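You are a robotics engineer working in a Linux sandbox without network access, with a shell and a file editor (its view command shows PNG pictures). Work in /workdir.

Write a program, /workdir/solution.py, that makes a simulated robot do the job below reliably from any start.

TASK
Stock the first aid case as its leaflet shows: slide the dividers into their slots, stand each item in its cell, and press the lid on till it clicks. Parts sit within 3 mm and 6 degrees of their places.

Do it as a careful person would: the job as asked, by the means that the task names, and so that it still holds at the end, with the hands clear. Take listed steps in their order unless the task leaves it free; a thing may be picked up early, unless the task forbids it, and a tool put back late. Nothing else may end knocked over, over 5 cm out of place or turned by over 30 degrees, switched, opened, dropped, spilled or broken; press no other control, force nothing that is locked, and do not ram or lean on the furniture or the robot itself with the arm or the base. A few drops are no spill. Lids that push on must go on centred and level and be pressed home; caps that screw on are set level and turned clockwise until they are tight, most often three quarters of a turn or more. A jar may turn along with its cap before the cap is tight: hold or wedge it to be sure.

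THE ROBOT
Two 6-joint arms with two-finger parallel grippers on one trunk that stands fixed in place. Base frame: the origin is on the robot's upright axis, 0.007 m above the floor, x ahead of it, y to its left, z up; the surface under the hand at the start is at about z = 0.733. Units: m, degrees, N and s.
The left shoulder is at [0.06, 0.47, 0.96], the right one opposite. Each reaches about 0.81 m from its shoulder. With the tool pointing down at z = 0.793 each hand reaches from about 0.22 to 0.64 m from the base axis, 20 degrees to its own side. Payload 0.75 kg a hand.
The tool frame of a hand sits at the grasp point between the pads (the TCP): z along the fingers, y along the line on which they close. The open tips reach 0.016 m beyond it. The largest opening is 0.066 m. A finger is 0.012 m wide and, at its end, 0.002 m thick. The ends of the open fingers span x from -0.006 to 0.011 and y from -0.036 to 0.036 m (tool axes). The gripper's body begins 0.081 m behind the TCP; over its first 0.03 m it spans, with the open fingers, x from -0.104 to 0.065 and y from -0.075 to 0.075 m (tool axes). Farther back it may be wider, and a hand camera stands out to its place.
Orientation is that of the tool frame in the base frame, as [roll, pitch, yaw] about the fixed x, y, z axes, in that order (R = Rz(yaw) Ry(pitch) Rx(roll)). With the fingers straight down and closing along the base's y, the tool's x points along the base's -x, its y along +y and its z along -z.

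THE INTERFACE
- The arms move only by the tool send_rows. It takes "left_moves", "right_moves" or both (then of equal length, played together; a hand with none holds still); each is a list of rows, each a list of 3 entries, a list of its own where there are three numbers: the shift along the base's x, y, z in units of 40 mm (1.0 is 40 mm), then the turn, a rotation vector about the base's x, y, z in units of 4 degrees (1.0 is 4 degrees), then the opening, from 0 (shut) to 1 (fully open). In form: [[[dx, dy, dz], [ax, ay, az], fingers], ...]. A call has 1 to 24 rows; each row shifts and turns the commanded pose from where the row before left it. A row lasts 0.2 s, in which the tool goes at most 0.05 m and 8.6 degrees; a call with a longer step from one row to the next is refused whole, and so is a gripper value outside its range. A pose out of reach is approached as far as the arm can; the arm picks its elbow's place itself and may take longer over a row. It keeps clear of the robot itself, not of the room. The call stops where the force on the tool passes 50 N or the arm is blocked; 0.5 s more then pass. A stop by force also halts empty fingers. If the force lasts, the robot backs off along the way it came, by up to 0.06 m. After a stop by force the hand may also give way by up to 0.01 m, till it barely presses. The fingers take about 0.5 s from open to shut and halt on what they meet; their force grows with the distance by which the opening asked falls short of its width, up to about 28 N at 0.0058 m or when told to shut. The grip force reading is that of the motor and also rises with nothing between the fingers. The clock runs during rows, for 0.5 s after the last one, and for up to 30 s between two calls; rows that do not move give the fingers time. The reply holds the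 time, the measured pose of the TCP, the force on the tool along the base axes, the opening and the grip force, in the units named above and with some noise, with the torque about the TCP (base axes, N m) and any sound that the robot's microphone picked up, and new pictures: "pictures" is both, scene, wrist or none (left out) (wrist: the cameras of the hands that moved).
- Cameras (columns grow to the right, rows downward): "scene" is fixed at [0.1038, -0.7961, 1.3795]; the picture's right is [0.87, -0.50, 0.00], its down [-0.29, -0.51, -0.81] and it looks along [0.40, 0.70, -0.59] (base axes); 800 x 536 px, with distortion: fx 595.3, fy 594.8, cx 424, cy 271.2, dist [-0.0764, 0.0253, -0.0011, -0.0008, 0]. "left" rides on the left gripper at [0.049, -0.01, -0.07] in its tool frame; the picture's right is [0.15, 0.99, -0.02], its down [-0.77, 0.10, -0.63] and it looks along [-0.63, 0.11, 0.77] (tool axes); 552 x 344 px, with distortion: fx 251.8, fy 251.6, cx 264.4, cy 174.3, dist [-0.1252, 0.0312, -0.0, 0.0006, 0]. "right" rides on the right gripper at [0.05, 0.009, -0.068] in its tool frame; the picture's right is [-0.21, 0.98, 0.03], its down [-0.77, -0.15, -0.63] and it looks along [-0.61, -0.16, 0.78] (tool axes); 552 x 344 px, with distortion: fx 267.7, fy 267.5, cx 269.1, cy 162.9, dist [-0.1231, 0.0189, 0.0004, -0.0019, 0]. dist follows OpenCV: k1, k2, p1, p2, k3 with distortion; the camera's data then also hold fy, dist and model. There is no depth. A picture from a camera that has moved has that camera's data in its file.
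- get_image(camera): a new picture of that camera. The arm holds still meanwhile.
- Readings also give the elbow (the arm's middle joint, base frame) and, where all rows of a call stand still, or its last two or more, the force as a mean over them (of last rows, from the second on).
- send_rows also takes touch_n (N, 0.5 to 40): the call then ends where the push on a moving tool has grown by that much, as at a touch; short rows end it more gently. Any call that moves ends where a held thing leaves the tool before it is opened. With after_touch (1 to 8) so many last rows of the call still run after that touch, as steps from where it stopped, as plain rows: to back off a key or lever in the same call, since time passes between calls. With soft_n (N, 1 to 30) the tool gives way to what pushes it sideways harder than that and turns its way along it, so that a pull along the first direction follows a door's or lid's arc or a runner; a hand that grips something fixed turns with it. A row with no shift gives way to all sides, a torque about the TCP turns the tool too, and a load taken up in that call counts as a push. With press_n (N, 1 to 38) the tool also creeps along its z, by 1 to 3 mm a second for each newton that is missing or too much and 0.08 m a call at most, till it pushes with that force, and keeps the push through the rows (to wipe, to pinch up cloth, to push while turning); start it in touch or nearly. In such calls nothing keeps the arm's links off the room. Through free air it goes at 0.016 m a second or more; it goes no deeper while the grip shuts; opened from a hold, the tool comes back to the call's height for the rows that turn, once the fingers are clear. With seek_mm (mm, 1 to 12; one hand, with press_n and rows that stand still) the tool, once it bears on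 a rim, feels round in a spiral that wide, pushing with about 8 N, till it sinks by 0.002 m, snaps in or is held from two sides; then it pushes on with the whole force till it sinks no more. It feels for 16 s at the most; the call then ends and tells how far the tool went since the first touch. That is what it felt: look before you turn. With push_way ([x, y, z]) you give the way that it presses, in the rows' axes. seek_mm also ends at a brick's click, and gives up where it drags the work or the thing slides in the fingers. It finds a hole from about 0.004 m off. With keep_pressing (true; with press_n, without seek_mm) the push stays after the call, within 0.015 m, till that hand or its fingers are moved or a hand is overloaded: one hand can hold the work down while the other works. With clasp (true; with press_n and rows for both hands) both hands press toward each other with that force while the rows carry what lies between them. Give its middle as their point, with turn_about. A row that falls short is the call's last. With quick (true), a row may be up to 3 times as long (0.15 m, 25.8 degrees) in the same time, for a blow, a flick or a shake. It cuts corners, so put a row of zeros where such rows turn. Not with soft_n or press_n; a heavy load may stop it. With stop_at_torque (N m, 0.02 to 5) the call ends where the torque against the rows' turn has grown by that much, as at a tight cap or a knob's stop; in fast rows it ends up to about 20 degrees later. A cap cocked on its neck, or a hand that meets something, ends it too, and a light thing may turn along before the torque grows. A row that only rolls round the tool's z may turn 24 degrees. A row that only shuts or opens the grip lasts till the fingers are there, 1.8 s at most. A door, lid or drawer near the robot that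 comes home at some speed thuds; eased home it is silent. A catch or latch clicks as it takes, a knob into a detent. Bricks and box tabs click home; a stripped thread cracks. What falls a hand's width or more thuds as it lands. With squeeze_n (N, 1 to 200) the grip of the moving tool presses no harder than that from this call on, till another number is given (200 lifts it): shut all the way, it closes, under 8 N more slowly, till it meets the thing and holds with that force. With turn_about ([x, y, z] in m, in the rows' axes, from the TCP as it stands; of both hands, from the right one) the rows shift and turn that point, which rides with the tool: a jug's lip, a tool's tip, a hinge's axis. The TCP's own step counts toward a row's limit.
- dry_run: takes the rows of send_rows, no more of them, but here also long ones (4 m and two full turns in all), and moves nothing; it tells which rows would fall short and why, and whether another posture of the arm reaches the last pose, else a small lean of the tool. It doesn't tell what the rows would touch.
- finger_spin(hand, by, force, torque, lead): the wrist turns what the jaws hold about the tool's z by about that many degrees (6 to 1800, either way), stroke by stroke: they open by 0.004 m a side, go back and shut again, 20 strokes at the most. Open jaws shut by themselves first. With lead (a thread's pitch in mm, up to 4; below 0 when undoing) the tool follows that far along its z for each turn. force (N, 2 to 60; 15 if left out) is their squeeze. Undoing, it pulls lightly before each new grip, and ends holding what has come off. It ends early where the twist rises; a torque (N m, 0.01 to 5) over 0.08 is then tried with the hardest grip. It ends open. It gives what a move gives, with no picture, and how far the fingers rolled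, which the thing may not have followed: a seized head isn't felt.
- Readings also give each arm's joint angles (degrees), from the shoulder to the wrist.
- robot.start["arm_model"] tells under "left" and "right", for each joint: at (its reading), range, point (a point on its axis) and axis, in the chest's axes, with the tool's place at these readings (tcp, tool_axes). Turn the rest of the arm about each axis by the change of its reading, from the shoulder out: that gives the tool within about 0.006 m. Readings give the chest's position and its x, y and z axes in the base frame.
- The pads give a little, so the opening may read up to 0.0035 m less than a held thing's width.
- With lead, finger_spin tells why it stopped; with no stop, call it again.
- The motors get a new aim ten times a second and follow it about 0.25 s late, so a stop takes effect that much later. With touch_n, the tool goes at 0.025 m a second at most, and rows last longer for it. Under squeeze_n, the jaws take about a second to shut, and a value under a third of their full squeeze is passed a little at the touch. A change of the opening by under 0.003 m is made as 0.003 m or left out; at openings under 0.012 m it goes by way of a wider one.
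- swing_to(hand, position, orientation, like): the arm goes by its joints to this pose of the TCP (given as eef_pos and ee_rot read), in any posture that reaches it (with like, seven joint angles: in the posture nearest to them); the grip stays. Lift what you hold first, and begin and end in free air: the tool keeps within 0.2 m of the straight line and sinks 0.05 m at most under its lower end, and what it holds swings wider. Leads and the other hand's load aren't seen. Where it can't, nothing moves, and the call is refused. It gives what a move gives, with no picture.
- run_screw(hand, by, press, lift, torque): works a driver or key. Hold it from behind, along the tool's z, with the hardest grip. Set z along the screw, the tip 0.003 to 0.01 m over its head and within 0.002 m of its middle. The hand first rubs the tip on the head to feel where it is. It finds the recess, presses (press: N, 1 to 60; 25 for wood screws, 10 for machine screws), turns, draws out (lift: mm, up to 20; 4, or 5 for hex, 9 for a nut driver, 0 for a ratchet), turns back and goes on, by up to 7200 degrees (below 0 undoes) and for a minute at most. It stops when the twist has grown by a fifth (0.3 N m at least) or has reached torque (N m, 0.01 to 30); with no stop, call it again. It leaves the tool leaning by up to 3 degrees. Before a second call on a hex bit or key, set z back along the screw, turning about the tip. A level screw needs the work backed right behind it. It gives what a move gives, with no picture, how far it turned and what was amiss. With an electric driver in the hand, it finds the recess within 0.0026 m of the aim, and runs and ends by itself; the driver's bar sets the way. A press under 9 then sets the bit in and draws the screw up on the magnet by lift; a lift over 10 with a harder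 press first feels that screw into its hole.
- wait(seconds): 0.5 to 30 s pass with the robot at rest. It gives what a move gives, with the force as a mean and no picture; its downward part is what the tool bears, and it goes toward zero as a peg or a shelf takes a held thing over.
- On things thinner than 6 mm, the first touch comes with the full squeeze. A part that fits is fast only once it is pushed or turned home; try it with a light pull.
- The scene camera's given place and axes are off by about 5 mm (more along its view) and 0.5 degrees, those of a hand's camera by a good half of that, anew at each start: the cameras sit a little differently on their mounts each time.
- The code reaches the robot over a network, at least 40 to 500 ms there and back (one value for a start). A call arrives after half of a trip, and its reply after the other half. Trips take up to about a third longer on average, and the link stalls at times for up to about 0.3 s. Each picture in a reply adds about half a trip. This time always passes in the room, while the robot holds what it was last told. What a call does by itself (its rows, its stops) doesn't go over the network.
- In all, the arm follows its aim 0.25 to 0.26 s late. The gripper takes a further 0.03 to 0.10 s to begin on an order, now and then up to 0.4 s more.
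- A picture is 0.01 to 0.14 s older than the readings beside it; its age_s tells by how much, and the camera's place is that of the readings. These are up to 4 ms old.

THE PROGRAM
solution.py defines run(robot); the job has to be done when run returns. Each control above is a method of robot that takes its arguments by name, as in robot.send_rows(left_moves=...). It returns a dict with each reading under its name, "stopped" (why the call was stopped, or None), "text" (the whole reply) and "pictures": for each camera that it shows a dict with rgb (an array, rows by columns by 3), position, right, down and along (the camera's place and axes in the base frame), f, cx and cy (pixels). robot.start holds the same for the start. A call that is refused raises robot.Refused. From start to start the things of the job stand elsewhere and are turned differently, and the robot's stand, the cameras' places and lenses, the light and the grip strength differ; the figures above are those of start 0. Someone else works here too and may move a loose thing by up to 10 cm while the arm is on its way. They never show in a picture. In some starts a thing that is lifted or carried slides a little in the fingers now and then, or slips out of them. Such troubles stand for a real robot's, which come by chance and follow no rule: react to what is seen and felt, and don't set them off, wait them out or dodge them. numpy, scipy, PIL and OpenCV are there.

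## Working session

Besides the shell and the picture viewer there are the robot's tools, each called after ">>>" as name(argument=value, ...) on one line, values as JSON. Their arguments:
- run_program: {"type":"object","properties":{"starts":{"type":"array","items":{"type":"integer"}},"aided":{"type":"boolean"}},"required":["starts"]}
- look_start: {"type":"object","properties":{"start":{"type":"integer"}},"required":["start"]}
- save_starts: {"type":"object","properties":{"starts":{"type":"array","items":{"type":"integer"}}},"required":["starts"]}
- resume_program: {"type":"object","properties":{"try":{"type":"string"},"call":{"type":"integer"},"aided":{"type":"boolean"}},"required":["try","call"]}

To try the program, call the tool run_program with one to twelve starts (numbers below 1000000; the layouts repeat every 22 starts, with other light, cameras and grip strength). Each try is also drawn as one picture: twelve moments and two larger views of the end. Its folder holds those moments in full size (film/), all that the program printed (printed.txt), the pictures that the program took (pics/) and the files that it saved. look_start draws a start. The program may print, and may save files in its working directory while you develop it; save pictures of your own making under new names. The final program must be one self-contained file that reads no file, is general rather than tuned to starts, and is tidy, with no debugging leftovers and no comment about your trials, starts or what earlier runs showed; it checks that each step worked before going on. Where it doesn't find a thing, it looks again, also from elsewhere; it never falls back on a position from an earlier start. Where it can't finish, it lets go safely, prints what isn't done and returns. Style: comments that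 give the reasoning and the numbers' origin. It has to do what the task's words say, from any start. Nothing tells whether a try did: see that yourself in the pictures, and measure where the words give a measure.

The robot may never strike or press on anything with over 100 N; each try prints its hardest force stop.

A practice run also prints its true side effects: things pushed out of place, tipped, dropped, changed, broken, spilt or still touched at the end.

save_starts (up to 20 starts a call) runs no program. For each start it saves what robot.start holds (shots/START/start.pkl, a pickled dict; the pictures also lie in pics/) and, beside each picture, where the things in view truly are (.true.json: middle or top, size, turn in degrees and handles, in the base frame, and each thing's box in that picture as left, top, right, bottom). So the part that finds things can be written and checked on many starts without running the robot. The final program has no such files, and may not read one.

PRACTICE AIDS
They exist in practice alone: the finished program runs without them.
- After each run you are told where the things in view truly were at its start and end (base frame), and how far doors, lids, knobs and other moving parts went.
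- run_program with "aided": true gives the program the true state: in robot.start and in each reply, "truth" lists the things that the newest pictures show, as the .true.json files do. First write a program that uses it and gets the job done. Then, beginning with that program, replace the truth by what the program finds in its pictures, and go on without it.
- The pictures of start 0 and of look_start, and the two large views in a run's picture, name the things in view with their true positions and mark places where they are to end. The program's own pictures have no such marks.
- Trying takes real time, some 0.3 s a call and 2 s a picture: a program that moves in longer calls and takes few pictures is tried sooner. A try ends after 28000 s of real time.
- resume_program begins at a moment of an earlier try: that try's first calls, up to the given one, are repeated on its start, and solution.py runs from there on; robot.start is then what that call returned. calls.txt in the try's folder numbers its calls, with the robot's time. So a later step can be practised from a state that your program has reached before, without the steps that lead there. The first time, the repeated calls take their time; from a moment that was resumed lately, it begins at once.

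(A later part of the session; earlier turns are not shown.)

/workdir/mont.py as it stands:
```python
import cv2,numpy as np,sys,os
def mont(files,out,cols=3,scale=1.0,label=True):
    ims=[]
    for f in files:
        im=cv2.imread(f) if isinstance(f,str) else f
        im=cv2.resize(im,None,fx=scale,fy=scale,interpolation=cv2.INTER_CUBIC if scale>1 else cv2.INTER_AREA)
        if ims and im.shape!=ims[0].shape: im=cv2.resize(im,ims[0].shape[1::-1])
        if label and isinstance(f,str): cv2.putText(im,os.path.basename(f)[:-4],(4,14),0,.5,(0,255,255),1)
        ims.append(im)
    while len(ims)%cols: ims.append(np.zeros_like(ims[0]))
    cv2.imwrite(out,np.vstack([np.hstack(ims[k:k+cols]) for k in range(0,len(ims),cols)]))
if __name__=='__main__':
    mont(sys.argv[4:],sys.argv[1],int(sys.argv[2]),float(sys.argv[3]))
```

```bash
cd /workdir && sed -n 1,215p src/60_job.py
```

```text
# ----------------------------------------------------------------------------
# The job
# ----------------------------------------------------------------------------

# By how much a held part may be off, about the fingers' ends, if it has stayed as gripped and if it hasn't.
UNMOVED = np.array([0.7, 0.4, 0.7, 0.6, 0.8, 0.8]) * spread(MM, DEG)
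SLID = np.array([3, 0.4, 3, 2, 4, 1.5]) * spread(MM, DEG)
IN_SEAT = np.diag([3 * MM, 3 * MM, 0.7 * MM, 1 * DEG, 1 * DEG, 3 * DEG])
BULGE = np.array([0.65 * MM, 0, 0])     # by which the soft roll squeezes out to the fingers' thicker side
TOLERANCE = 3 * MM


def sits(fit, seat, allowed):
    """Whether the part is seen so near its seat, and a degree inside the six that the task allows."""
    x, y, z = fit.thing.middle - seat.middle
    turn = wrap(yaw_of(fit.thing.frame), np.pi) if len(seat.turns) == 2 else 0
    return (fit.confirmed and np.linalg.norm([x, y, max(z, 0)]) < allowed      # nothing sinks into the floor
            and np.hypot(tilt_of(fit.thing.frame), turn) < 5 * DEG)


def likeliest(fits):
    """The best of these fits, each given with the merit that its kind of pose has beforehand."""
    return max(fits, key=lambda entry: entry[0].merit + entry[1])[0]


def is_near(thing, goal):
    """Whether this is an item that stands in the goal's cell, turned as it is to be."""
    return thing.kind in ITEMS and np.abs(carry(goal - thing.frame, thing.corners)).max() < 12 * MM


class Job(Bench):
    def __init__(self, robot):
        super().__init__(robot)
        self.tries = collections.Counter()      # for each seat
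        self.stations = {}                      # where the case was left for each arm's stage of the work
        self.taken_from = None                  # the poses of part and tool at the last grip

    def bring_case(self):
        """Slides the case to where the next stage is easy: the dividers, or the items and the lid."""
        seats = [seat for seat in self.empty_seats if seat.kind is DIVIDER] or self.empty_seats
        tasks = [(self.left if seat.kind in ITEMS else self.right, seat) for seat in seats]
        last = self.stations.get(seats[0].kind is DIVIDER)
        if last is not None and np.abs(carry(last, FOOT) - carry(self.case.frame, FOOT)).max() < 0.02:
            return
        # A touch on their tray topples the dividers, so it is given a wider berth.
        berth = self.trays[0].at(pose((0, 7 * MM * (seats[0].kind is DIVIDER), 0)) @ self.trays[0].frame)
        obstacles = Terrain(0, [*self.trays, berth, *self.leaflet, *filter(self.is_outside, self.loose)])
        for _ in range(5):
            station = plan_station(self.case, tasks, obstacles, self.borders)
            way = [] if station is None else plan_slide(self.case.frame, station, obstacles)
            if way: note('station', brief(station), 'room', obstacles.room(np.array([self.case.frame, *way]), FOOT) / MM)  #DEV
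            terrain = self.terrain(without=self.case)
            while way and np.isinf((move := plan_haul(self.free_arms, self.case, way, terrain)).cost):
                del way[-2:]
            if not way:
                break
            self.slide_case(move, way)
            self.find_case()
            note('   now', brief(self.case.frame))  #DEV
        self.stations[seats[0].kind is DIVIDER] = self.case.frame

    def slide_case(self, move, way):
        """The case twists in the fingers and the arm trails, so each leg starts from a new sighting."""
        arm, grip = move.arm, inverse(self.case.frame) @ move.origin @ move.grip
        note('slide', arm.side, brief(self.case.frame), brief(way[-1]), 'grip', grip[:3, 3] / MM, 'cost %.1f' % move.cost)  #DEV
        arm.opening = move.opening
        self.travel(arm, raised(self.case.frame @ grip, 0.05), pictures='wrist', squeeze_n=CASE.squeeze)
        calibration = copy.deepcopy(self.tracker.estimate)      # views from so near would only spoil it
        seen = self.sight_case(arm.view())
        if seen is None:
            return
        tool = seen @ grip
        arm.move(raised(tool, 0.025), pace=0.012)
        if arm.feel(tool):
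            arm.grip(CASE.squeeze)
            note('   gap', arm.gap)  #DEV
            for goal in way + way[-1:]:
                tool = goal @ inverse(raised(self.case.frame, goal[2, 3] - self.tracker.table)) @ tool
                if arm.gap < 2 * MM or not arm.chain.reaches(tool):
                    break
                moved = arm.move(tool, pace=0.008, free=False, stride=5 * MM, pictures='wrist')
                self.tracker.doubt(4 * MM, 3 * DEG, arm.tool @ inverse(grip))
                if self.sight_case(arm.view()) is None or not moved or arm.miss(tool).max() > 0.015:
                    break
                grip = inverse(self.case.frame) @ arm.tool
                note('   leg', mmdeg(step_to(goal, self.case.frame))[[0, 1, 5]], mmdeg(step_to(tool, arm.tool)))  #DEV
            arm.relax()
            arm.release()
        self.tracker.estimate = calibration
        self.tracker.doubt(0.01, 5 * DEG, self.case.frame)
        arm.move(raised(arm.tool, 0.045), pace=0.015)

    def direct_move(self, seat):
        """The move that brings the handiest part of its kind to the seat; None if there is no such part."""
        def plan(thing):
            goals = self.case.frame @ seat.frame @ seat.turns
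            nearest = min(goals, key=lambda goal: np.linalg.norm(goal - thing.frame))
            planner, goal = (plan_shift, nearest) if is_near(thing, nearest) else (plan_move, goals[0])
            return planner(self.arms, thing, goal, self.terrain(thing))

        return min((plan(thing) for thing in self.loose if thing.kind is seat.kind),
                   key=lambda move: move.cost, default=None)

    def next_seat(self):
        """The first empty one; but an item that is hemmed in on the table waits till others have made room."""
        def blocked(seat):
            move = self.direct_move(seat)
            return move and np.isinf(move.cost) and self.is_outside(move.thing)

        seats = list(itertools.takewhile(lambda seat: seat.kind in ITEMS, self.empty_seats))
        if not seats or len(self.free_arms) < 2:
            return self.empty_seats[0]
        return next(itertools.filterfalse(blocked, seats), min(seats, key=lambda seat: self.tries[seat]))

    def choose(self, seat):
        """The next move toward the seat, by way of a stop on the table if the part needs a new grip."""
        goal, move = self.case.frame @ seat.frame, self.direct_move(seat)
        if move is None:
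            raise Stuck(f'the {seat.name} is not to be found')
        if move.cost > 13:      # more than two easy moves would cost
            others = self.hiders(move.thing)
            places = itertools.islice(free_places(self.tracker.table, self.trays, others, self.borders), 8)
            stops = [upright(*place, yaw * DEG) @ rest
                     for place in places for yaw in range(0, 360, 45) for rest in move.thing.rests]
            room = Terrain(0, others).room(np.reshape(stops, (-1, 4, 4)), skin_of(move.thing.solids, 10 * MM))
            move = plan_move(self.arms, move.thing, goal, self.terrain(move.thing), np.array(stops)[room > 8 * MM])
        if np.isinf(move.cost):
            self.loose.remove(move.thing)
            raise Mishap(f'no grip takes the {seat.name} to its place')
        return move

    def sight_loose(self, thing, view, near=False):
        """The part as this view has it. A dent has no sure size, so it tells less than the table or the case.

        A jolted divider leans in its holder by 12 degrees. From `near` it shows edge on, which hides its tilt.
        """
        tilting = 0.3 if near else 1
        freedom = NUDGED * [1, 1, not thing.dented, tilting, tilting, 1]
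        leans = (0, -12, 12) if thing.kind is DIVIDER and not near else (0,)
        guesses = [thing.at(thing.frame @ pose(turn=(0, lean * DEG, 0))) for lean in leans]
        fit = max((best_fit(guess, [view], self.hiders(), freedom) for guess in guesses), key=lambda fit: fit.merit)
        show('before', fit)  #DEV
        note('   shift', mmdeg(step_to(thing.frame, fit.thing.frame)))  #DEV
        if not fit.confirmed:
            raise Mishap(f'the {thing.name} is not where it was')
        if not thing.dented or self.is_outside(thing):
            return fit.thing
        in_case = inverse(self.case.frame) @ thing.frame
        self.sight_case(view)
        return thing.at(self.case.frame @ in_case)

    def take(self, move, lift=0.04):
        """Picks the part up, after a look at it past the fingers and another from just above it."""
        arm, thing = move.arm, move.thing
        grip, tool = inverse(thing.frame) @ move.origin @ move.grip, move.origin @ move.grip
        note('take', thing.name, arm.side, brief(move.origin), 'cost %.1f' % (move.cost - 3), 'tip', carry(move.grip, TIP) / MM, 'axis', move.grip[:3, 2] * 100)  #DEV
        rise = carry(thing.frame, thing.corners)[:, 2].max() - carry(tool, TIP)[2] + 8 * MM
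        arm.opening = OPEN
        aside = np.sign(arm.mount[1, 3]) * (OPEN - move.opening) / 2
        terrain, skin = self.terrain(), arm.skin(OPEN)
        peeks = [raised(tool @ pose((30 * MM, aside, -back * MM)), up * MM)
                 for up in range(0, 100, 10) for back in (60, 90)]
        peek = next((peek for peek in peeks if terrain.clearance(peek, skin)[0] > 0.01), peeks[-1])
        self.travel(arm, peek, pictures='wrist', squeeze_n=CASE.squeeze)
        self.loose.remove(thing)
        thing = self.sight_loose(thing, arm.view())
        tool, arm.opening = thing.frame @ grip, move.opening
        arm.move(raised(tool, max(rise + 16 * MM, arm.tool[2, 3] - tool[2, 3])), pace=0.02)
        arm.move(raised(tool, rise), pace=0.012, pictures='wrist')
        tool = self.sight_loose(thing, arm.view(), near=True).frame @ grip
        arm.settle(raised(tool, rise), 2 * MM, 4 * MM)
        if not arm.feel(tool):
            raise Mishap(f'the fingers met something at the {thing.name}')
        arm.settle(tool, 2 * MM)
        # A divider that is pushed, snatched or lifted briskly jolts its tray, and the others fall.
        delicate = thing.kind is DIVIDER
        if delicate:
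            arm.centre(tool, 0.45 * MM)
        self.gripped.add(thing.kind)
        for squeeze in [5, 20] * delicate + [thing.squeeze]:    # a jump from light to full may be left out
            arm.grip(squeeze)
        note('   gap %.1f' % (arm.gap / MM), arm.reply[arm.side + '_gripper_force'])  #DEV
        if not 0.4 * move.width < arm.gap < move.width + 6 * MM:
            raise Mishap(f'the fingers missed the {thing.name}')
        self.taken_from, arm.clamp = (tool @ inverse(move.grip), tool), arm.gap
        shift = (inverse(arm.tool) @ tool)[:3, 3] * [1, 0, 1] + BULGE * thing.soft      # the fingers centre it
        arm.held = thing.kind.squeezed.at(pose(shift) @ inverse(move.grip))
        arm.bear(thing.weight)
        if delicate:
            arm.move(raised(arm.tool, 0.014), pace=0.004, stride=2 * MM)
        arm.move(raised(tool, lift), pace=0.3 * lift, free=thing.kind is not LID)
        if thing.kind is LID:
            arm.draw_in()

    def sight_held(self, view):
        """Measures how the part sits in the fingers, where it may have slid down or swung.

        One view leaves some doubt, so a greater change is believed only if it fits clearly better.
        """
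        arm, axes, hiders = view.arm, view.tool[:3, :3], self.hiders()
        if arm.held.soft:       # its dent varies more than its place does
            return
        guess = arm.held.at(view.tool @ arm.held.frame)
        freedom = linalg.block_diag(axes, axes)
        freedom[:3, 3:] = np.cross(axes.T, guess.place - carry(view.tool, TIP)).T
        fits = [(Fit(guess, [view], hiders, freedom * UNMOVED, (4, 3, 2)), 0.1 * (guess.kind in ITEMS)),
                (best_fit(guess, [view], hiders, freedom * SLID), 0)]
        if guess.kind is LID and arm.gap < arm.clamp:       # gripped askew, its handle may have rolled
            bar = pose((0, 0, 80 * MM))
            for roll in np.arange(-12, 13, 2) * DEG:
                frame = guess.frame @ bar @ pose(turn=(roll, 0, 0)) @ inverse(bar)
                fit = best_fit(guess.at(frame), [view], hiders, freedom * SLID)
                fits.append((fit, fit.support - fits[1][0].support - 0.06))
```

```bash
cd /workdir && P=runs/074_start256/pics; python3 mont.py m.jpg 3 1.0 $P/258_right.png $P/259_right.png $P/266_right.png $P/267_right.png $P/269_right.png $P/270_right.png $P/294_right.png $P/295_right.png $P/301_right.png
```

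```text
(no output)
```

View /workdir/m.jpg

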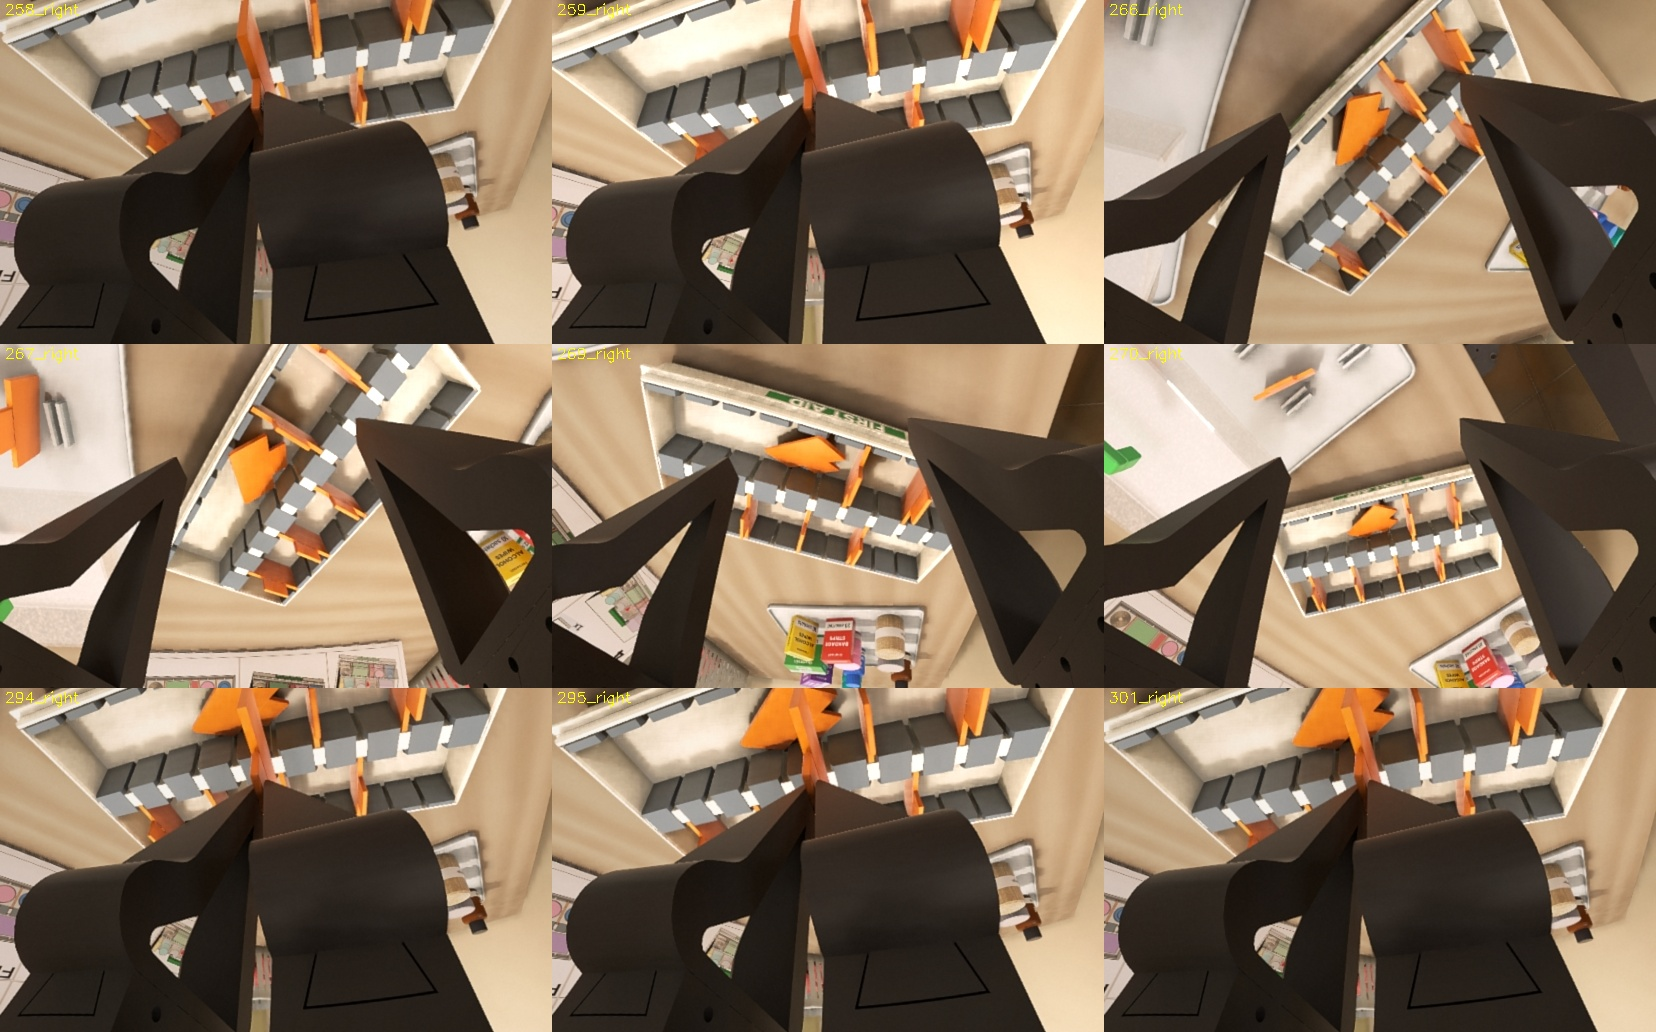

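```bash
cd /workdir && P=runs/074_start256/pics; cat $P/259_right.json | tr -d ' \n' | cut -c1-900; echo; cat $P/266_right.json | tr -d ' \n' | cut -c1-900; echo; sed -n 215,260p runs/074_start256/calls.txt | tr '\n' ';'; cat src/30_arm.py
```

```text
{"position":[0.3713,-0.0403,0.8812],"right":[-0.6915,0.7211,0.0419],"down":[0.3658,0.2996,0.8811],"along":[0.6229,0.6246,-0.471],"f":274.3,"cx":281.0,"cy":174.7,"fy":274.5,"dist":[-0.1449,0.0353,-0.0019,-0.001,0],"model":"radial","age_s":0.03}

{"position":[0.3955,-0.0661,0.9414],"right":[-0.2328,0.8912,0.3891],"down":[0.9141,0.0641,0.4003],"along":[0.3319,0.4489,-0.8297],"f":274.3,"cx":281.0,"cy":174.7,"fy":274.5,"dist":[-0.1449,0.0353,-0.0019,-0.001,0],"model":"radial","age_s":0.023}

215 586.3 s send_rows;216 587.1 s send_rows;217 588.6 s send_rows;218 589.5 s send_rows;219 592.8 s send_rows;220 594.5 s send_rows;221 600.0 s send_rows;222 603.4 s send_rows;223 605.0 s send_rows;224 606.6 s send_rows;225 610.1 s send_rows;226 611.7 s send_rows;227 613.2 s send_rows;228 615.3 s send_rows;229 618.3 s send_rows;230 621.4 s send_rows;231 625.9 s send_rows;232 630.0 s send_rows;233 632.6 s send_rows;234 635.9 s send_rows;235 663.3 s send_rows;236 666.4 s send_rows;237 669.9 s send_rows;238 699.2 s send_rows;239 700.1 s send_rows;240 702.0 s send_rows;241 703.9 s send_rows;242 705.6 s send_rows;243 706.6 s send_rows;244 708.5 s send_rows;245 709.6 s send_rows;246 711.7 s send_rows;247 712.8 s send_rows;248 714.6 s send_rows;249 715.5 s send_rows;250 716.9 s send_rows;251 717.7 s send_rows;252 721.2 s send_rows;253 723.0 s send_rows;254 728.1 s send_rows;255 731.8 s send_rows;256 733.4 s send_rows;257 735.0 s send_rows;258 736.7 s send_rows;259 739.6 s send_rows;260 742.9 s send_rows;

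# ----------------------------------------------------------------------------
# The arms
# ----------------------------------------------------------------------------

# The ranges in the robot's arm model, a little less for the lead against friction; neither the elbow
# nor the wrist gets straight. Plans keep a reserve for corrections; the elbow's is 15 mm of reach.
JOINT_LIMITS = np.array([[-122, 122], [-60, 80.5], [10, 165], [-154, 154], [7, 123], [-169, 169]]) * DEG
RESERVE = np.array([2, 2.5, 17, 4, 4, 5]) * DEG
SOFTNESS = np.array([0.15, 0.2, 0.17, 0.3, 0.3, 0]) * DEG     # by how much a joint gives at least for each N m
EASY_LEVER = 0.51       # up to this the shoulder's motor bears the lid with ease


class Chain:
    """An arm's six joints, with all angles zero when it points straight up."""

    def __init__(self, start, side):
        model = start['arm_model'][side]
        shoulder, elbow, wrist = np.array(model['point'])[[1, 3, 5]]
        self.lengths = np.linalg.norm(np.diff([shoulder, elbow, wrist, model['tcp']], axis=0), axis=1)
        self.shoulder = shoulder + start['chest position']

    def forward(self, angles):
        """The tool's pose at these joint angles, and its Jacobian."""
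        upper, fore, hand = self.lengths
        tool, points, axes = pose(self.shoulder), [], []
        for angle, axis, length in zip(angles, (2, 1, 1, 2, 1, 2), (0, upper, fore, 0, hand, 0)):
            points.append(tool[:3, 3])
            axes.append(tool[:3, axis])
            tool = tool @ pose(turn=np.eye(3)[axis] * angle) @ pose((0, 0, length))
        return tool, np.c_[np.cross(axes, tool[:3, 3] - points), axes].T

    def wrist(self, tools):
        """The wrist's centre, from the shoulder."""
        return tools[..., :3, 3] - self.lengths[2] * tools[..., :3, 2] - self.shoulder

    def lever(self, tools):
        """How far out from the shoulder the hand's weight hangs."""
        return np.linalg.norm(tools[..., :2, :] @ [0, 0, -0.15, 1] - self.shoulder[:2], axis=-1)

    def angles(self, tools):
        """The joint angles, elbow up, for one pose of the tool or many."""
        upper, fore, _ = self.lengths
        x, y, z = np.moveaxis(self.wrist(tools), -1, 0)
        bend = np.arccos(np.clip((x * x + y * y + z * z - upper ** 2 - fore ** 2) / (2 * upper * fore), -1, 1))
        swing = np.arctan2(y, x)
        lift = np.arctan2(np.hypot(x, y), z) - np.arctan2(fore * np.sin(bend), upper + fore * np.cos(bend))
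        forearm = Rotation.from_euler('ZY', np.stack([swing, lift + bend], -1).reshape(-1, 2))
        rest = forearm.inv().as_matrix().reshape(tools[..., :3, :3].shape) @ tools[..., :3, :3]
        return np.stack([swing, lift, bend, np.arctan2(rest[..., 1, 2], rest[..., 0, 2]),
                         np.arccos(np.clip(rest[..., 2, 2], -1, 1)),
                         np.arctan2(rest[..., 2, 1], -rest[..., 2, 0])], -1)

    def slack(self, tools):
        """The angle that the most strained joint has to spare beyond its reserve."""
        angles = self.angles(tools)
        return (np.minimum(angles - JOINT_LIMITS[:, 0], JOINT_LIMITS[:, 1] - angles) - RESERVE).min(-1)

    def reaches(self, tool):
        angles = self.angles(tool)
        return np.all(angles == np.clip(angles, *JOINT_LIMITS.T))

    def within_reach(self, tool):
        """The pose drawn level toward the shoulder as far as the arm's length asks."""
        wrist = self.wrist(tool)
        reach = np.sqrt((self.lengths[:2].sum() * np.cos(JOINT_LIMITS[2, 0] / 2)) ** 2 - wrist[2] ** 2)
        return pose(wrist * [1, 1, 0] * min(0, reach / np.hypot(*wrist[:2]) - 1)) @ tool

    def line(self, origin, goal, pace):
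        """Poses that take the tool along a straight line, eased at both ends.

        It turns as the joints would take it, so that none of them runs into its stop, and it never sinks fast.
        """
        first, last = self.angles(origin), self.angles(goal)
        way = goal[:3, 3] - origin[:3, 3]
        steps = int(np.ceil(max(1, np.linalg.norm(way) / pace, -way[2] / 0.016, np.abs(last - first).max() / (8 * DEG),
                                np.linalg.norm(step_to(origin, goal)[3:]) / (200 * DEG * pace))))
        return [self.within_reach(pose(origin[:3, 3] + share * way,
                                       self.forward(first + share * (last - first))[0][:3, :3]))
                for share in np.cumsum([0.5] + [1] * (steps - 1) + [0.5]) / steps]


class Drive:
    """Sends an arm along poses, leading each joint by what friction and weight hold it back.

    That lag is learned from every free move, as the sum of: the offset between the robot's
    commanded pose and the one kept here (6), a dead band in each joint (6), a dead band that
    grows with the joint's load (6), a sag that does so (6), and what a held weight (1) adds to these.
    """

    def __init__(self, robot, side):
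        self.robot, self.side, self.chain = robot, side, Chain(robot.start, side)
        self.heard = ''
        self.read(robot.start)
        self.command, self.opening, self.way = self.reading, OPEN, np.zeros(6)
        self.lag = Estimate(
            np.r_[0, 0, -4 * MM, DEG * np.array([0, .7, 0, .12, .35, .22, .12, .1, .15,
                                                 0, .6, .4, 0, 0, 0, 0, 1.8, 1.6, 0, 0, 0]), 0],
            np.r_[[3 * MM] * 3, DEG * np.repeat([.5, .08, .3, .4], [3, 6, 6, 6]), 0])

    def read(self, reply):
        turn = Rotation.from_euler('xyz', reply[f'{self.side}_ee_rot'], degrees=True)
        self.reply, self.gap = reply, reply[f'{self.side}_finger_gap']
        self.reading = pose(reply[f'{self.side}_eef_pos'], turn.as_matrix())
        self.angles = self.chain.angles(self.reading)
        self.force = np.array(reply[f'{self.side}_force'])
        self.heard += str(reply.get('heard') or '')

    def lead(self, angles):
        """The command that brings the arm to these angles, and how it changes with the lag's numbers."""
        tool, jacobian = self.chain.forward(angles)
        lever = jacobian.T @ np.r_[UP, np.cross(-0.15 * tool[:3, 2], UP)]    # of the hand's weight
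        laden = (lever + 0.27 * self.way * np.abs(lever)) * 0.45 * DEG       # for each newton
        joints = np.c_[np.diag(self.way), np.diag(self.way * np.abs(lever)), np.diag(lever), laden]
        shift, turn, lags = np.split(self.lag.mean, [3, 6])
        return (pose(shift) @ self.chain.forward(angles + joints @ lags)[0] @ pose(turn=turn),
                np.c_[linalg.block_diag(np.eye(3), tool[:3, :3]), jacobian @ joints])

    def play(self, path, free=True, stride=0.048, **options):
        """Runs through these joint angles, by `stride` a row at most. False if it doesn't get through.

        A move that isn't `free` may meet something, so nothing is learned from it.
        """
        before = angles = self.angles
        steps = []
        for wanted in np.clip(np.reshape(path, (-1, 6)), *JOINT_LIMITS.T):
            self.way = np.clip(self.way + (wanted - angles) / (0.03 * DEG), -1, 1)
            angles = wanted
            command = self.lead(wanted)[0]
            step, self.command = step_to(self.command, command), command
            parts = 1 + int(max(np.linalg.norm(step[:3]) / stride, np.linalg.norm(step[3:]) / (8.3 * DEG)))
            steps += [step / parts] * parts
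        # A last row at rest lets the arm arrive before the picture is taken.
        rows = [[(step[:3] / 0.04).tolist(), (step[3:] / (4 * DEG)).tolist(), self.opening / OPEN]
                for step in steps + [np.zeros(6)]]
        pictures = options.pop('pictures', 'none')
        while rows:
            batch, rows = rows[:24], rows[24:]
            try:
                self.read(self.robot.send_rows(**{f'{self.side}_moves': batch}, **options,
                                               pictures='none' if rows else pictures))
            except self.robot.Refused as refusal:
                raise Stuck(f'the robot refused a move ({refusal})') from None
            if self.reply['stopped'] or 'out of reach' in self.reply['text']:
                note('SHORT', self.angles / DEG, self.reply['text'].partition('out of reach')[2][35:110])  #DEV
                self.rebase()
                return False
        if free:
            self.learn(moved=((self.angles - before) * self.way > 0.06 * DEG)
                       | (np.abs(self.angles - before) > 3 * DEG))
        return True

    def learn(self, moved):
        """Each call ends some 0.6 mm and 0.2 degrees off; a joint that stuck tells little."""
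        command, terms = self.lead(self.angles)
        sticking = self.chain.forward(self.angles)[1] * np.where(moved, 0.1, [.15, .8, .4, .2, .2, .2]) * DEG
        noise = np.diag(spread(0.6 * MM, 0.2 * DEG) ** 2) + sticking @ sticking.T
        miss = step_to(command, self.command)
        self.lag.loosen(slice(0, 6), spread(0.1 * MM, 0.02 * DEG))
        if self.lag.surprise(terms, miss, noise) > 9: note('LAG %.0f' % self.lag.surprise(terms, miss, noise), mmdeg(miss), self.angles / DEG)  #DEV
        if self.lag.surprise(terms, miss, noise) > 12:      # not friction: the commanded pose has jumped
            self.lag.loosen(slice(0, 6), spread(3 * MM, 0.7 * DEG))
        else:
            self.lag.update(terms, miss, noise)

    def bear(self, weight):
        """Expects a load of very roughly so many newtons from now on."""
        self.lag.covariance[-1] = self.lag.covariance[:, -1] = 0
        self.lag.mean[-1], self.lag.covariance[-1, -1] = weight, weight ** 2

    def rebase(self):
        """After a stop the robot's commanded pose is the measured one."""
        self.command = self.reading
        self.lag.loosen(slice(0, 6), spread(5 * MM, 1 * DEG))


class Arm(Drive):
    """An arm in true poses: its joints' zeros and its camera's mount are found from the pictures."""

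    def __init__(self, robot, side):
        super().__init__(robot, side)
        self.sign = 1 if side == 'left' else -1
        self.zeros, self.white, self.mount = np.zeros(6), np.ones(3), None
        self.held = None                        # the part in the fingers, in the tool's frame
        self.tried = []                         # poses in which it has tried to hold the present part
        self.ajar, self.clamp = OPEN, 0.0       # the fingers' gap before the last grip, and after it
        if robot.start['t'] > .5: return  #DEV
        self.view()

    def true_pose(self, angles):
        return self.chain.forward(angles + self.zeros)[0]

    @property
    def tool(self):
        return self.true_pose(self.angles)

    @property
    def home(self):
        """High and aside; what the hand holds stays upright."""
        return hand_pose((0.30, self.sign * 0.48, 1.05), 0, lean_of(self.tool) if self.held else -22 * DEG)

    def move(self, *goals, pace=0.035, **options):
        """Goes through the poses in straight lines, by `pace` a row. False if the robot stopped it."""
        legs = [self.chain.line(*ends, pace) for ends in zip((self.tool, *goals), goals)]
        moved = self.play(self.chain.angles(np.concatenate(legs)) - self.zeros, **options)
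        if self.held and not moved:
            self.grip(self.held.squeeze)
        if self.held and self.gap < 0.5 * self.clamp:
            name, self.held = self.held.name, None
            self.bear(0)
            raise Mishap(f'the {name} has slipped from the fingers')
        return moved

    def cross(self, *goals, **options):
        """A move through free air, where only a stalled shoulder should stop the arm."""
        if not self.move(*goals, **options):
            self.draw_in()
            raise Mishap(f'the {self.side} arm was stopped on its way')

    def miss(self, goal):
        """How far the fingers' ends are from where the pose has them: across, and upward."""
        x, y, z = carry(self.tool, TIP) - carry(goal, TIP)
        return np.array([np.hypot(x, y), z])

    def feel(self, goal, pace=0.008, **options):
        """A move that may meet something; the soft arm then stays behind, and the answer is False."""
        moved = self.move(goal, pace=pace, free=False, **options)
        note('      feel', mmdeg(step_to(goal, self.tool)))  #DEV
        return moved and np.all(self.miss(goal) < 6 * MM)

    def settle(self, goal, across, upward=3 * MM, free=True):
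        """Where the arm has stopped too far off it takes new run-ups, since friction holds the joints."""
        for _ in range(4):
            if np.all(np.abs(self.miss(goal)) < (across, upward)) or not self.chain.reaches(goal):
                break
            self.move(raised(goal, 8 * MM), goal, pace=0.008, free=free)
            note('      settle', mmdeg(step_to(goal, self.tool)))  #DEV

    def centre(self, goal, within):
        """Brings the fingers to rest on both sides of the pose, so that they won't push what they close on.

        The command jitters by half a mm from call to call, but friction holds a relaxed arm still.
        """
        for leeway in np.linspace(1, 2, 7):
            self.relax()
            note('      centre', mmdeg(step_to(goal, self.tool)), '%.1f' % (carry(inverse(goal) @ self.tool, TIP)[1] / MM))  #DEV
            if abs(carry(inverse(goal) @ self.tool, TIP)[1]) < leeway * within:
                break
            self.move(raised(goal, 8 * MM), goal, pace=0.008)

    def draw_in(self):
        """Far out, a heavy load can stall the shoulder. So the arm folds slowly, if need be wrist first."""
        for _ in range(5):
            before = self.angles
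            if self.chain.lever(self.tool) < EASY_LEVER:
                return
            self.play(before + np.array([0, -7, 7, 0, 0, 0]) * DEG, free=False, stride=5 * MM)
            note('   draw in', self.angles / DEG, self.force, '%.3f' % self.chain.lever(self.tool))  #DEV
            if self.angles[1] > before[1] - 3 * DEG:
                self.play(self.angles + np.array([0, 0, -4, 0, 12, 0]) * DEG, free=False, stride=5 * MM)

    def press(self, forces, until):
        """Pushes straight down with each of these forces in turn, till the condition holds."""
        angles, borne = self.angles.copy(), np.zeros(3)
        for force in forces:
            angles += SOFTNESS * (self.chain.forward(self.angles)[1][:3].T @ (borne - force * UP))
            if until() or not self.play(angles, free=False, stride=4 * MM):
                break
            borne = self.force * [0.6, 0.6, 1]      # sideways, much of the reading is friction
            note('   press', force, self.force, self.tool[:3, 3] / MM)  #DEV
        self.relax()

    def relax(self):
        """Takes off the push, so that the arm doesn't spring on when it lets go."""
        self.way = np.zeros(6)
        self.play(self.angles, free=False, stride=0.01)

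    def grip(self, squeeze):
        """Under a light squeeze the fingers creep, so this waits till they stand."""
        self.ajar, self.opening, before = self.opening or self.ajar, 0.0, np.inf
        while before - self.gap > 1.5 * MM:
            before = self.gap
            self.play([], free=False, squeeze_n=squeeze)

    def release(self):
        """Opens as far as before the grip."""
        if self.held: note('   weight %.2f' % self.lag.mean[-1])  #DEV
        self.held, self.opening = None, self.opening or self.ajar
        self.bear(0)
        self.play([], free=False)

    @property
    def clicked(self):
        return 'snap' in self.heard or 'click' in self.heard

    def skin(self, *gaps, load=True):
        """Points on the hand, on its fingers at each of these gaps, and on its load."""
        wedge, root = make_fingers(0).solids[2:]
        finger = np.r_[skin_of((wedge,), 3 * MM), skin_of((root,), 7 * MM)]
        points = [(finger + [0, gap / 2, 0]) * [1, side, 1] for gap in gaps for side in (-1, 1)]
        points += [skin_of(HAND, 12 * MM), carry(self.mount, skin_of(CAMERA, 6 * MM))]
        if self.held and load:
            points.append(carry(self.held.frame, skin_of(self.held.solids, 10 * MM)))
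        return np.concatenate(points)

    def view(self):
        """The picture that came with the last reply."""
        picture = self.reply['pictures'][self.side]
        if self.mount is None:
            axes = Rotation.from_matrix(np.transpose([picture[axis] for axis in ('right', 'down', 'along')]))
            self.mount = inverse(self.reading) @ pose(picture['position'], axes.as_matrix())
        self.last_view = View(self, picture)
        return self.last_view

    def find_mount(self, views):
        """Corrects the camera's given place, some mm off, by where it sees the open fingers."""
        for view in views:
            view.refresh(tool=np.eye(4))
        guesses = [views[0].fingers.at(pose((x * MM, 0, z * MM))) for x in (-2, 2) for z in (-3, 3)]
        freedom = np.diag(spread(5 * MM, 0.2 * DEG))
        fit = max((Fit(guess, views, (), freedom, (24, 24, 12, 6, 3, 2)) for guess in guesses),
                  key=lambda fit: fit.support)
        if fit.support > 0.7:
            self.mount = inverse(fit.thing.frame) @ self.mount
        for view in views:
            view.refresh()
        return fit.support > 0.7
```

```bash
cd /workdir && cat > probe256.py <<'EOF'
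import numpy as np
def run(robot):
    s = robot.start
    print(s['t'], s['right_eef_pos'], s['right_ee_rot'], s['right_finger_gap'], s['right_gripper_force'], s['right_force'])
    r = robot.get_image(camera='right')
    for t in r.get('truth') or []:
        if t['name'] == 'first aid case' or 'divider' in t['name'] and np.linalg.norm(np.array(t['centre'])[:2] - s['right_eef_pos'][:2]) < 0.04:
            print({k: v for k, v in t.items() if k in ('name', 'centre', 'yaw', 'tilt', 'size', 'foot_top_z')})
EOF
cp probe256.py solution.py
```

```text
(no output)
```

>>> resume_program(try="074_start256", call=226, aided=true)

```text
start 256: the program ran to its end; ended at 612 s after 1 calls; force stops 0; side effects: aid divider is still touched; picture: runs/075_start256/film.png
truly, at the start (base frame, m): first aid case middle [0.557, 0.079, 0.761], turned -120.0 degrees; case divider middle [0.329, -0.103, 0.768], turned 67.0 degrees; case divider middle [0.306, -0.174, 0.768], turned 76.0 degrees; case divider middle [0.291, -0.227, 0.768], turned 81.0 degrees; case divider middle [0.269, -0.307, 0.768], turned 70.0 degrees; case divider middle [0.38, -0.142, 0.768], turned 63.0 degrees; case divider middle [0.37, -0.163, 0.768], turned 55.0 degrees; case divider middle [0.372, -0.228, 0.768], turned 80.0 degrees; case divider middle [0.346, -0.325, 0.768], turned 73.0 degrees; eye wash bottle middle [0.539, 0.432, 0.78], turned 51.0 degrees; burn gel jar middle [0.525, 0.358, 0.774], turned 124.0 degrees; bandage strip box middle [0.521, 0.304, 0.779], turned -92.0 degrees; gauze pad box middle [0.607, 0.371, 0.775], turned 169.0 degrees; elastic bandage middle [0.445, 0.315, 0.773]; exam glove box middle [0.626, 0.457, 0.777], turned -135.0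 degrees; iodine bottle middle [0.458, 0.47, 0.781], turned -27.0 degrees
truly, at the end (base frame, m): first aid case middle [0.449, 0.041, 0.761], turned -36.0 degrees; case divider middle [0.368, 0.057, 0.77], turned 143.0 degrees; case divider middle [0.408, 0.028, 0.77], turned 143.0 degrees; case divider middle [0.38, -0.143, 0.768], turned 63.0 degrees; case divider middle [0.428, 0.013, 0.771], turned -36.0 degrees; eye wash bottle middle [0.539, 0.432, 0.78], turned 51.0 degrees; burn gel jar middle [0.525, 0.358, 0.774], turned 124.0 degrees; bandage strip box middle [0.521, 0.304, 0.779], turned -92.0 degrees; gauze pad box middle [0.607, 0.371, 0.775], turned 169.0 degrees; elastic bandage middle [0.445, 0.315, 0.773]; exam glove box middle [0.626, 0.457, 0.777], turned -135.0 degrees; iodine bottle middle [0.458, 0.47, 0.781], turned -27.0 degrees; cotton ball jar middle [0.457, 0.374, 0.774], turned 151.0 degrees; cold spray can middle [0.559, 0.482, 0.782], turned 79.0 degrees; alcohol wipe box middle [0.581, 0.297, 0.776], turned -150.0 degrees; first aid lid middle [0.489, -0.251, 0.789], turned 77.0 degrees
611.7 [0.4284, 0.008, 0.7917] [-178.5, 14.0, -123.9] 0.0021 20.9 [-8.9, -12.1, 3.6]
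{'name': 'first aid case', 'centre': [0.449, 0.041, 0.761], 'size': [0.264, 0.142, 0.036], 'yaw': -36.0, 'tilt': 0, 'foot_top_z': [0.742, 0.779]}
{'name': 'case divider', 'centre': [0.408, 0.028, 0.77], 'size': [0.003, 0.057, 0.044], 'yaw': 143.0, 'tilt': 0, 'foot_top_z': [0.748, 0.792]}
{'name': 'case divider', 'centre': [0.428, 0.013, 0.771], 'size': [0.003, 0.057, 0.044], 'yaw': -36.0, 'tilt': 1, 'foot_top_z': [0.748, 0.793]}
```

```bash
cd /workdir && cp final_v5.py solution.py; ls runs | tail -3; ls runs/075*/pics
```

```text
074_start262
074_start263
075_start256
265_right.json
265_right.png
```

```bash
cd /workdir && cp probe256.py solution.py
```

```text
(no output)
```

>>> resume_program(try="074_start256", call=228, aided=true)

```text
start 256: the program ran to its end; ended at 616 s after 1 calls; force stops 0; side effects: none; picture: runs/076_start256/film.png
truly, at the start (base frame, m): first aid case middle [0.557, 0.079, 0.761], turned -120.0 degrees; case divider middle [0.329, -0.103, 0.768], turned 67.0 degrees; case divider middle [0.306, -0.174, 0.768], turned 76.0 degrees; case divider middle [0.291, -0.227, 0.768], turned 81.0 degrees; case divider middle [0.269, -0.307, 0.768], turned 70.0 degrees; case divider middle [0.38, -0.142, 0.768], turned 63.0 degrees; case divider middle [0.37, -0.163, 0.768], turned 55.0 degrees; case divider middle [0.372, -0.228, 0.768], turned 80.0 degrees; case divider middle [0.346, -0.325, 0.768], turned 73.0 degrees; eye wash bottle middle [0.539, 0.432, 0.78], turned 51.0 degrees; burn gel jar middle [0.525, 0.358, 0.774], turned 124.0 degrees; bandage strip box middle [0.521, 0.304, 0.779], turned -92.0 degrees; gauze pad box middle [0.607, 0.371, 0.775], turned 169.0 degrees; elastic bandage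 middle [0.445, 0.315, 0.773]; exam glove box middle [0.626, 0.457, 0.777], turned -135.0 degrees; iodine bottle middle [0.458, 0.47, 0.781], turned -27.0 degrees
truly, at the end (base frame, m): first aid case middle [0.446, 0.043, 0.761], turned -37.0 degrees; case divider middle [0.427, 0.1, 0.77], turned -37.0 degrees; case divider middle [0.547, 0.011, 0.77], turned 143.0 degrees; case divider middle [0.365, 0.06, 0.77], turned 143.0 degrees; case divider middle [0.405, 0.03, 0.77], turned 143.0 degrees; case divider middle [0.38, -0.143, 0.768], turned 63.0 degrees; case divider middle [0.424, 0.015, 0.809], turned -37.0 degrees; eye wash bottle middle [0.539, 0.432, 0.78], turned 51.0 degrees; burn gel jar middle [0.525, 0.358, 0.774], turned 124.0 degrees; bandage strip box middle [0.521, 0.304, 0.779], turned -92.0 degrees; gauze pad box middle [0.607, 0.371, 0.775], turned 169.0 degrees; elastic bandage middle [0.445, 0.315, 0.773]; exam glove box middle [0.626, 0.457, 0.777], turned -135.0 degrees; iodine bottle middle [0.458, 0.47, 0.781], turned -27.0 degrees; cotton ball jar middle [0.457, 0.374, 0.774], turned 151.0 degrees; cold spray can middle [0.559, 0.482, 0.782], turned 79.0 degrees
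615.3 [0.4297, 0.007, 0.83] [-178.4, 13.8, -124.1] 0.0141 0.0 [2.1, 1.8, -6.6]
{'name': 'first aid case', 'centre': [0.446, 0.043, 0.761], 'size': [0.264, 0.142, 0.036], 'yaw': -37.0, 'tilt': 0, 'foot_top_z': [0.742, 0.779]}
{'name': 'case divider', 'centre': [0.405, 0.03, 0.77], 'size': [0.003, 0.057, 0.044], 'yaw': 143.0, 'tilt': 0, 'foot_top_z': [0.748, 0.792]}
{'name': 'case divider', 'centre': [0.424, 0.015, 0.809], 'size': [0.003, 0.057, 0.044], 'yaw': -37.0, 'tilt': 9, 'foot_top_z': [0.786, 0.831]}
```

```bash
cd /workdir && cp final_v5.py solution.py; ls runs/076*/pics; python3 mont.py m.jpg 2 1.5 runs/075*/pics/*.png runs/076*/pics/*.png
```

```text
268_right.json
268_right.png
```

View /workdir/m.jpg

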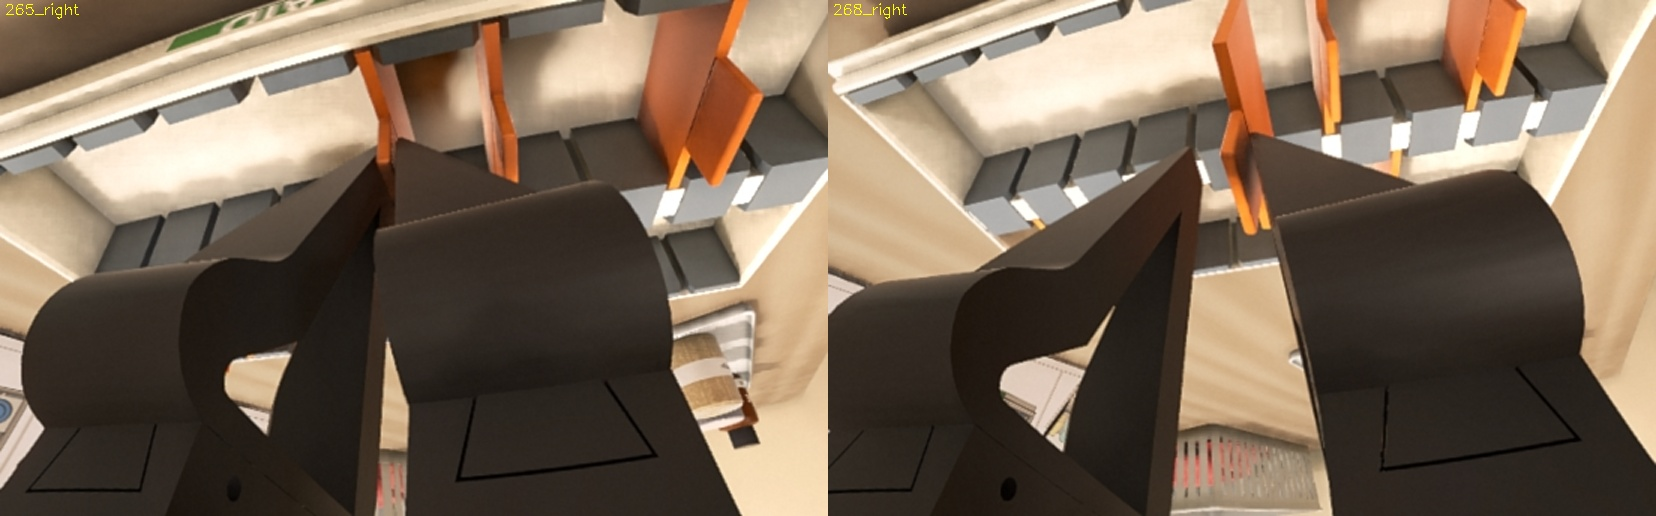

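```bash
cd /workdir && python3 -c "
import cv2,glob,numpy as np
a=cv2.imread(glob.glob('runs/075*/pics/*.png')[0]); b=cv2.imread(glob.glob('runs/076*/pics/*.png')[0]); c=cv2.imread('runs/074_start256/pics/259_right.png')
cv2.imwrite('m.jpg',np.hstack([cv2.resize((255*(i[0:180,225:325]/255.)**.6).astype(np.uint8),None,fx=4.5,fy=4.5,interpolation=cv2.INTER_CUBIC) for i in (c,a,b)]))
"; grep -n -i -B2 -A22 'def make_divider\|^DIVIDER' src/15_models.py | head -90; grep -n 'TIP =' -B3 -A3 src/*.py; grep -n -A14 'def make_fingers' src/*.py; grep -h -A14 'take divider' runs/06*/log.txt | grep ' gap ' | awk '{print $3}' | sort | uniq -c
```

```text
142-
143-CASE = make_case()
144:DIVIDER = Part('divider', [block('orange', span(2.9), span(57), (0, 28.6)),
145-                           block('orange', span(2.9), span(25.4), (28.6, 43.7))],
146-               [((0, 0, 30), 90, 2.9, 0), ((0, 0, 36), 90, 2.9, 0.4), ((0, 0, 37), 0, 25.4, 4)],
147-               falls='y', weight=0.05)
148-ITEMS = [
149-    carton('exam glove box', 'purple', 65.6, 62),
150-    carton('gauze pad box', 'green', 65.6, 58),
151-    carton('bandage strip box', 'red', 16.7, 66),
152-    carton('alcohol wipe box', 'yellow', 16.7, 60),
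153-    round_item('burn gel jar', 'pink', 42.3, (6, 14), [(42.3, 40), (41, 42)], drum('pink', (41.8, 42), (41.8, 55.7))),
154-    round_item('cotton ball jar', 'grey', 42.3, (6, 14), [(42.3, 41), (41, 43)],
155-               drum('grey', (41.8, 43), (41.8, 55.7))),
156-    make_bandage(),
157-    round_item('cold spray can', 'teal', 40, (6.5, 16.8), [(40, 49), (37, 53)], drum('teal', (38, 53), (38, 72.2))),
158-    round_item('eye wash bottle', 'blue', 39.6, (5.5, 15.6), [(39.6, 45.6), (33.6, 50.2)],
159-               drum('blue', (25.6, 50.2), (25.6, 67.9))),
160-    round_item('iodine bottle', 'brown', 38.6, (6.1, 16.3), [(38.6, 46.8), (34, 52.6)],
161-               drum('black', (23.7, 52.6), (23.7, 69.9))),
162-]
163-DENTS = [Thing('elastic bandage', dented_roll(length, width))
164-         for length in (38.5, 40.5, 42.5) for width in (26, 28, 30, 32, 34)]
165-LID = Part('lid', [bevelled('green', span(99.6), span(15.5), (75.2, 86.5), 1.7)]
166-           + [bevelled('green', (side * 39, side * 49.8), span(15.5), (56.7, 78.2), 1.7) for side in (-1, 1)]
src/15_models.py-6-# ----------------------------------------------------------------------------
src/15_models.py-7-
src/15_models.py-8-DOWN = np.diag([-1.0, 1.0, -1.0])       # fingers down, the hand's camera toward the robot
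src/15_models.py:9:TIP = np.array([3.5, 0, 16]) * MM       # the middle of the fingers' ends, in the tool's frame
src/15_models.py-10-# The gripper's rail, motor and spare bracket, each with some 4 mm added for safety.
src/15_models.py-11-HAND = (block('hidden', span(76), span(158), (-115, -77)), block('hidden', span(68), span(76), (-230, -115)),
src/15_models.py-12-        block('hidden', (-108, -34), span(52), (-144, -86)))
src/15_models.py:28:def make_fingers(gap):
src/15_models.py-29-    """In the tool's frame. The fingers are wedges, and only their tips close on each other."""
src/15_models.py-30-    wedge = [(x, y, 16) for x in (-1.3, 8.4) for y in (0, 2.2)]
src/15_models.py-31-    wedge += [(x, y, -40) for x in (-21.1, 19.9) for y in (5.4, 25.8)]
src/15_models.py-32-    root = [(x, y, -40) for x in (-21.1, 21) for y in (5.4, 26)]
src/15_models.py-33-    root += [(x, y, z) for x in (-27, 29) for y in (6, 29) for z in (-47, -81)]
src/15_models.py-34-    return Thing('fingers', [Solid(colour, [(x, side * (gap / 2 + y), z) for x, y, z in corners])
src/15_models.py-35-                             for side in (-1, 1) for colour, corners in (('finger', wedge), ('hidden', root))])
src/15_models.py-36-
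src/15_models.py-37-
src/15_models.py-38-PLAY = 11 * MM      # by which the fingers are wider apart than what they go round
src/15_models.py-39-
src/15_models.py-40-
src/15_models.py-41-class Part(Thing):
src/15_models.py-42-    """A thing to be handled, with all poses of the tool (`grips`, in its frame) that can hold it.
      3 0.0
      1 1.6
     13 1.7
     16 1.8
     26 1.9
     30 2.0
     27 2.1
     68 2.2
     18 2.3
      3 2.4
      7 2.5
      1 2.6
      2 2.7
      2 2.8
      1 2.9
      1 3.0
```

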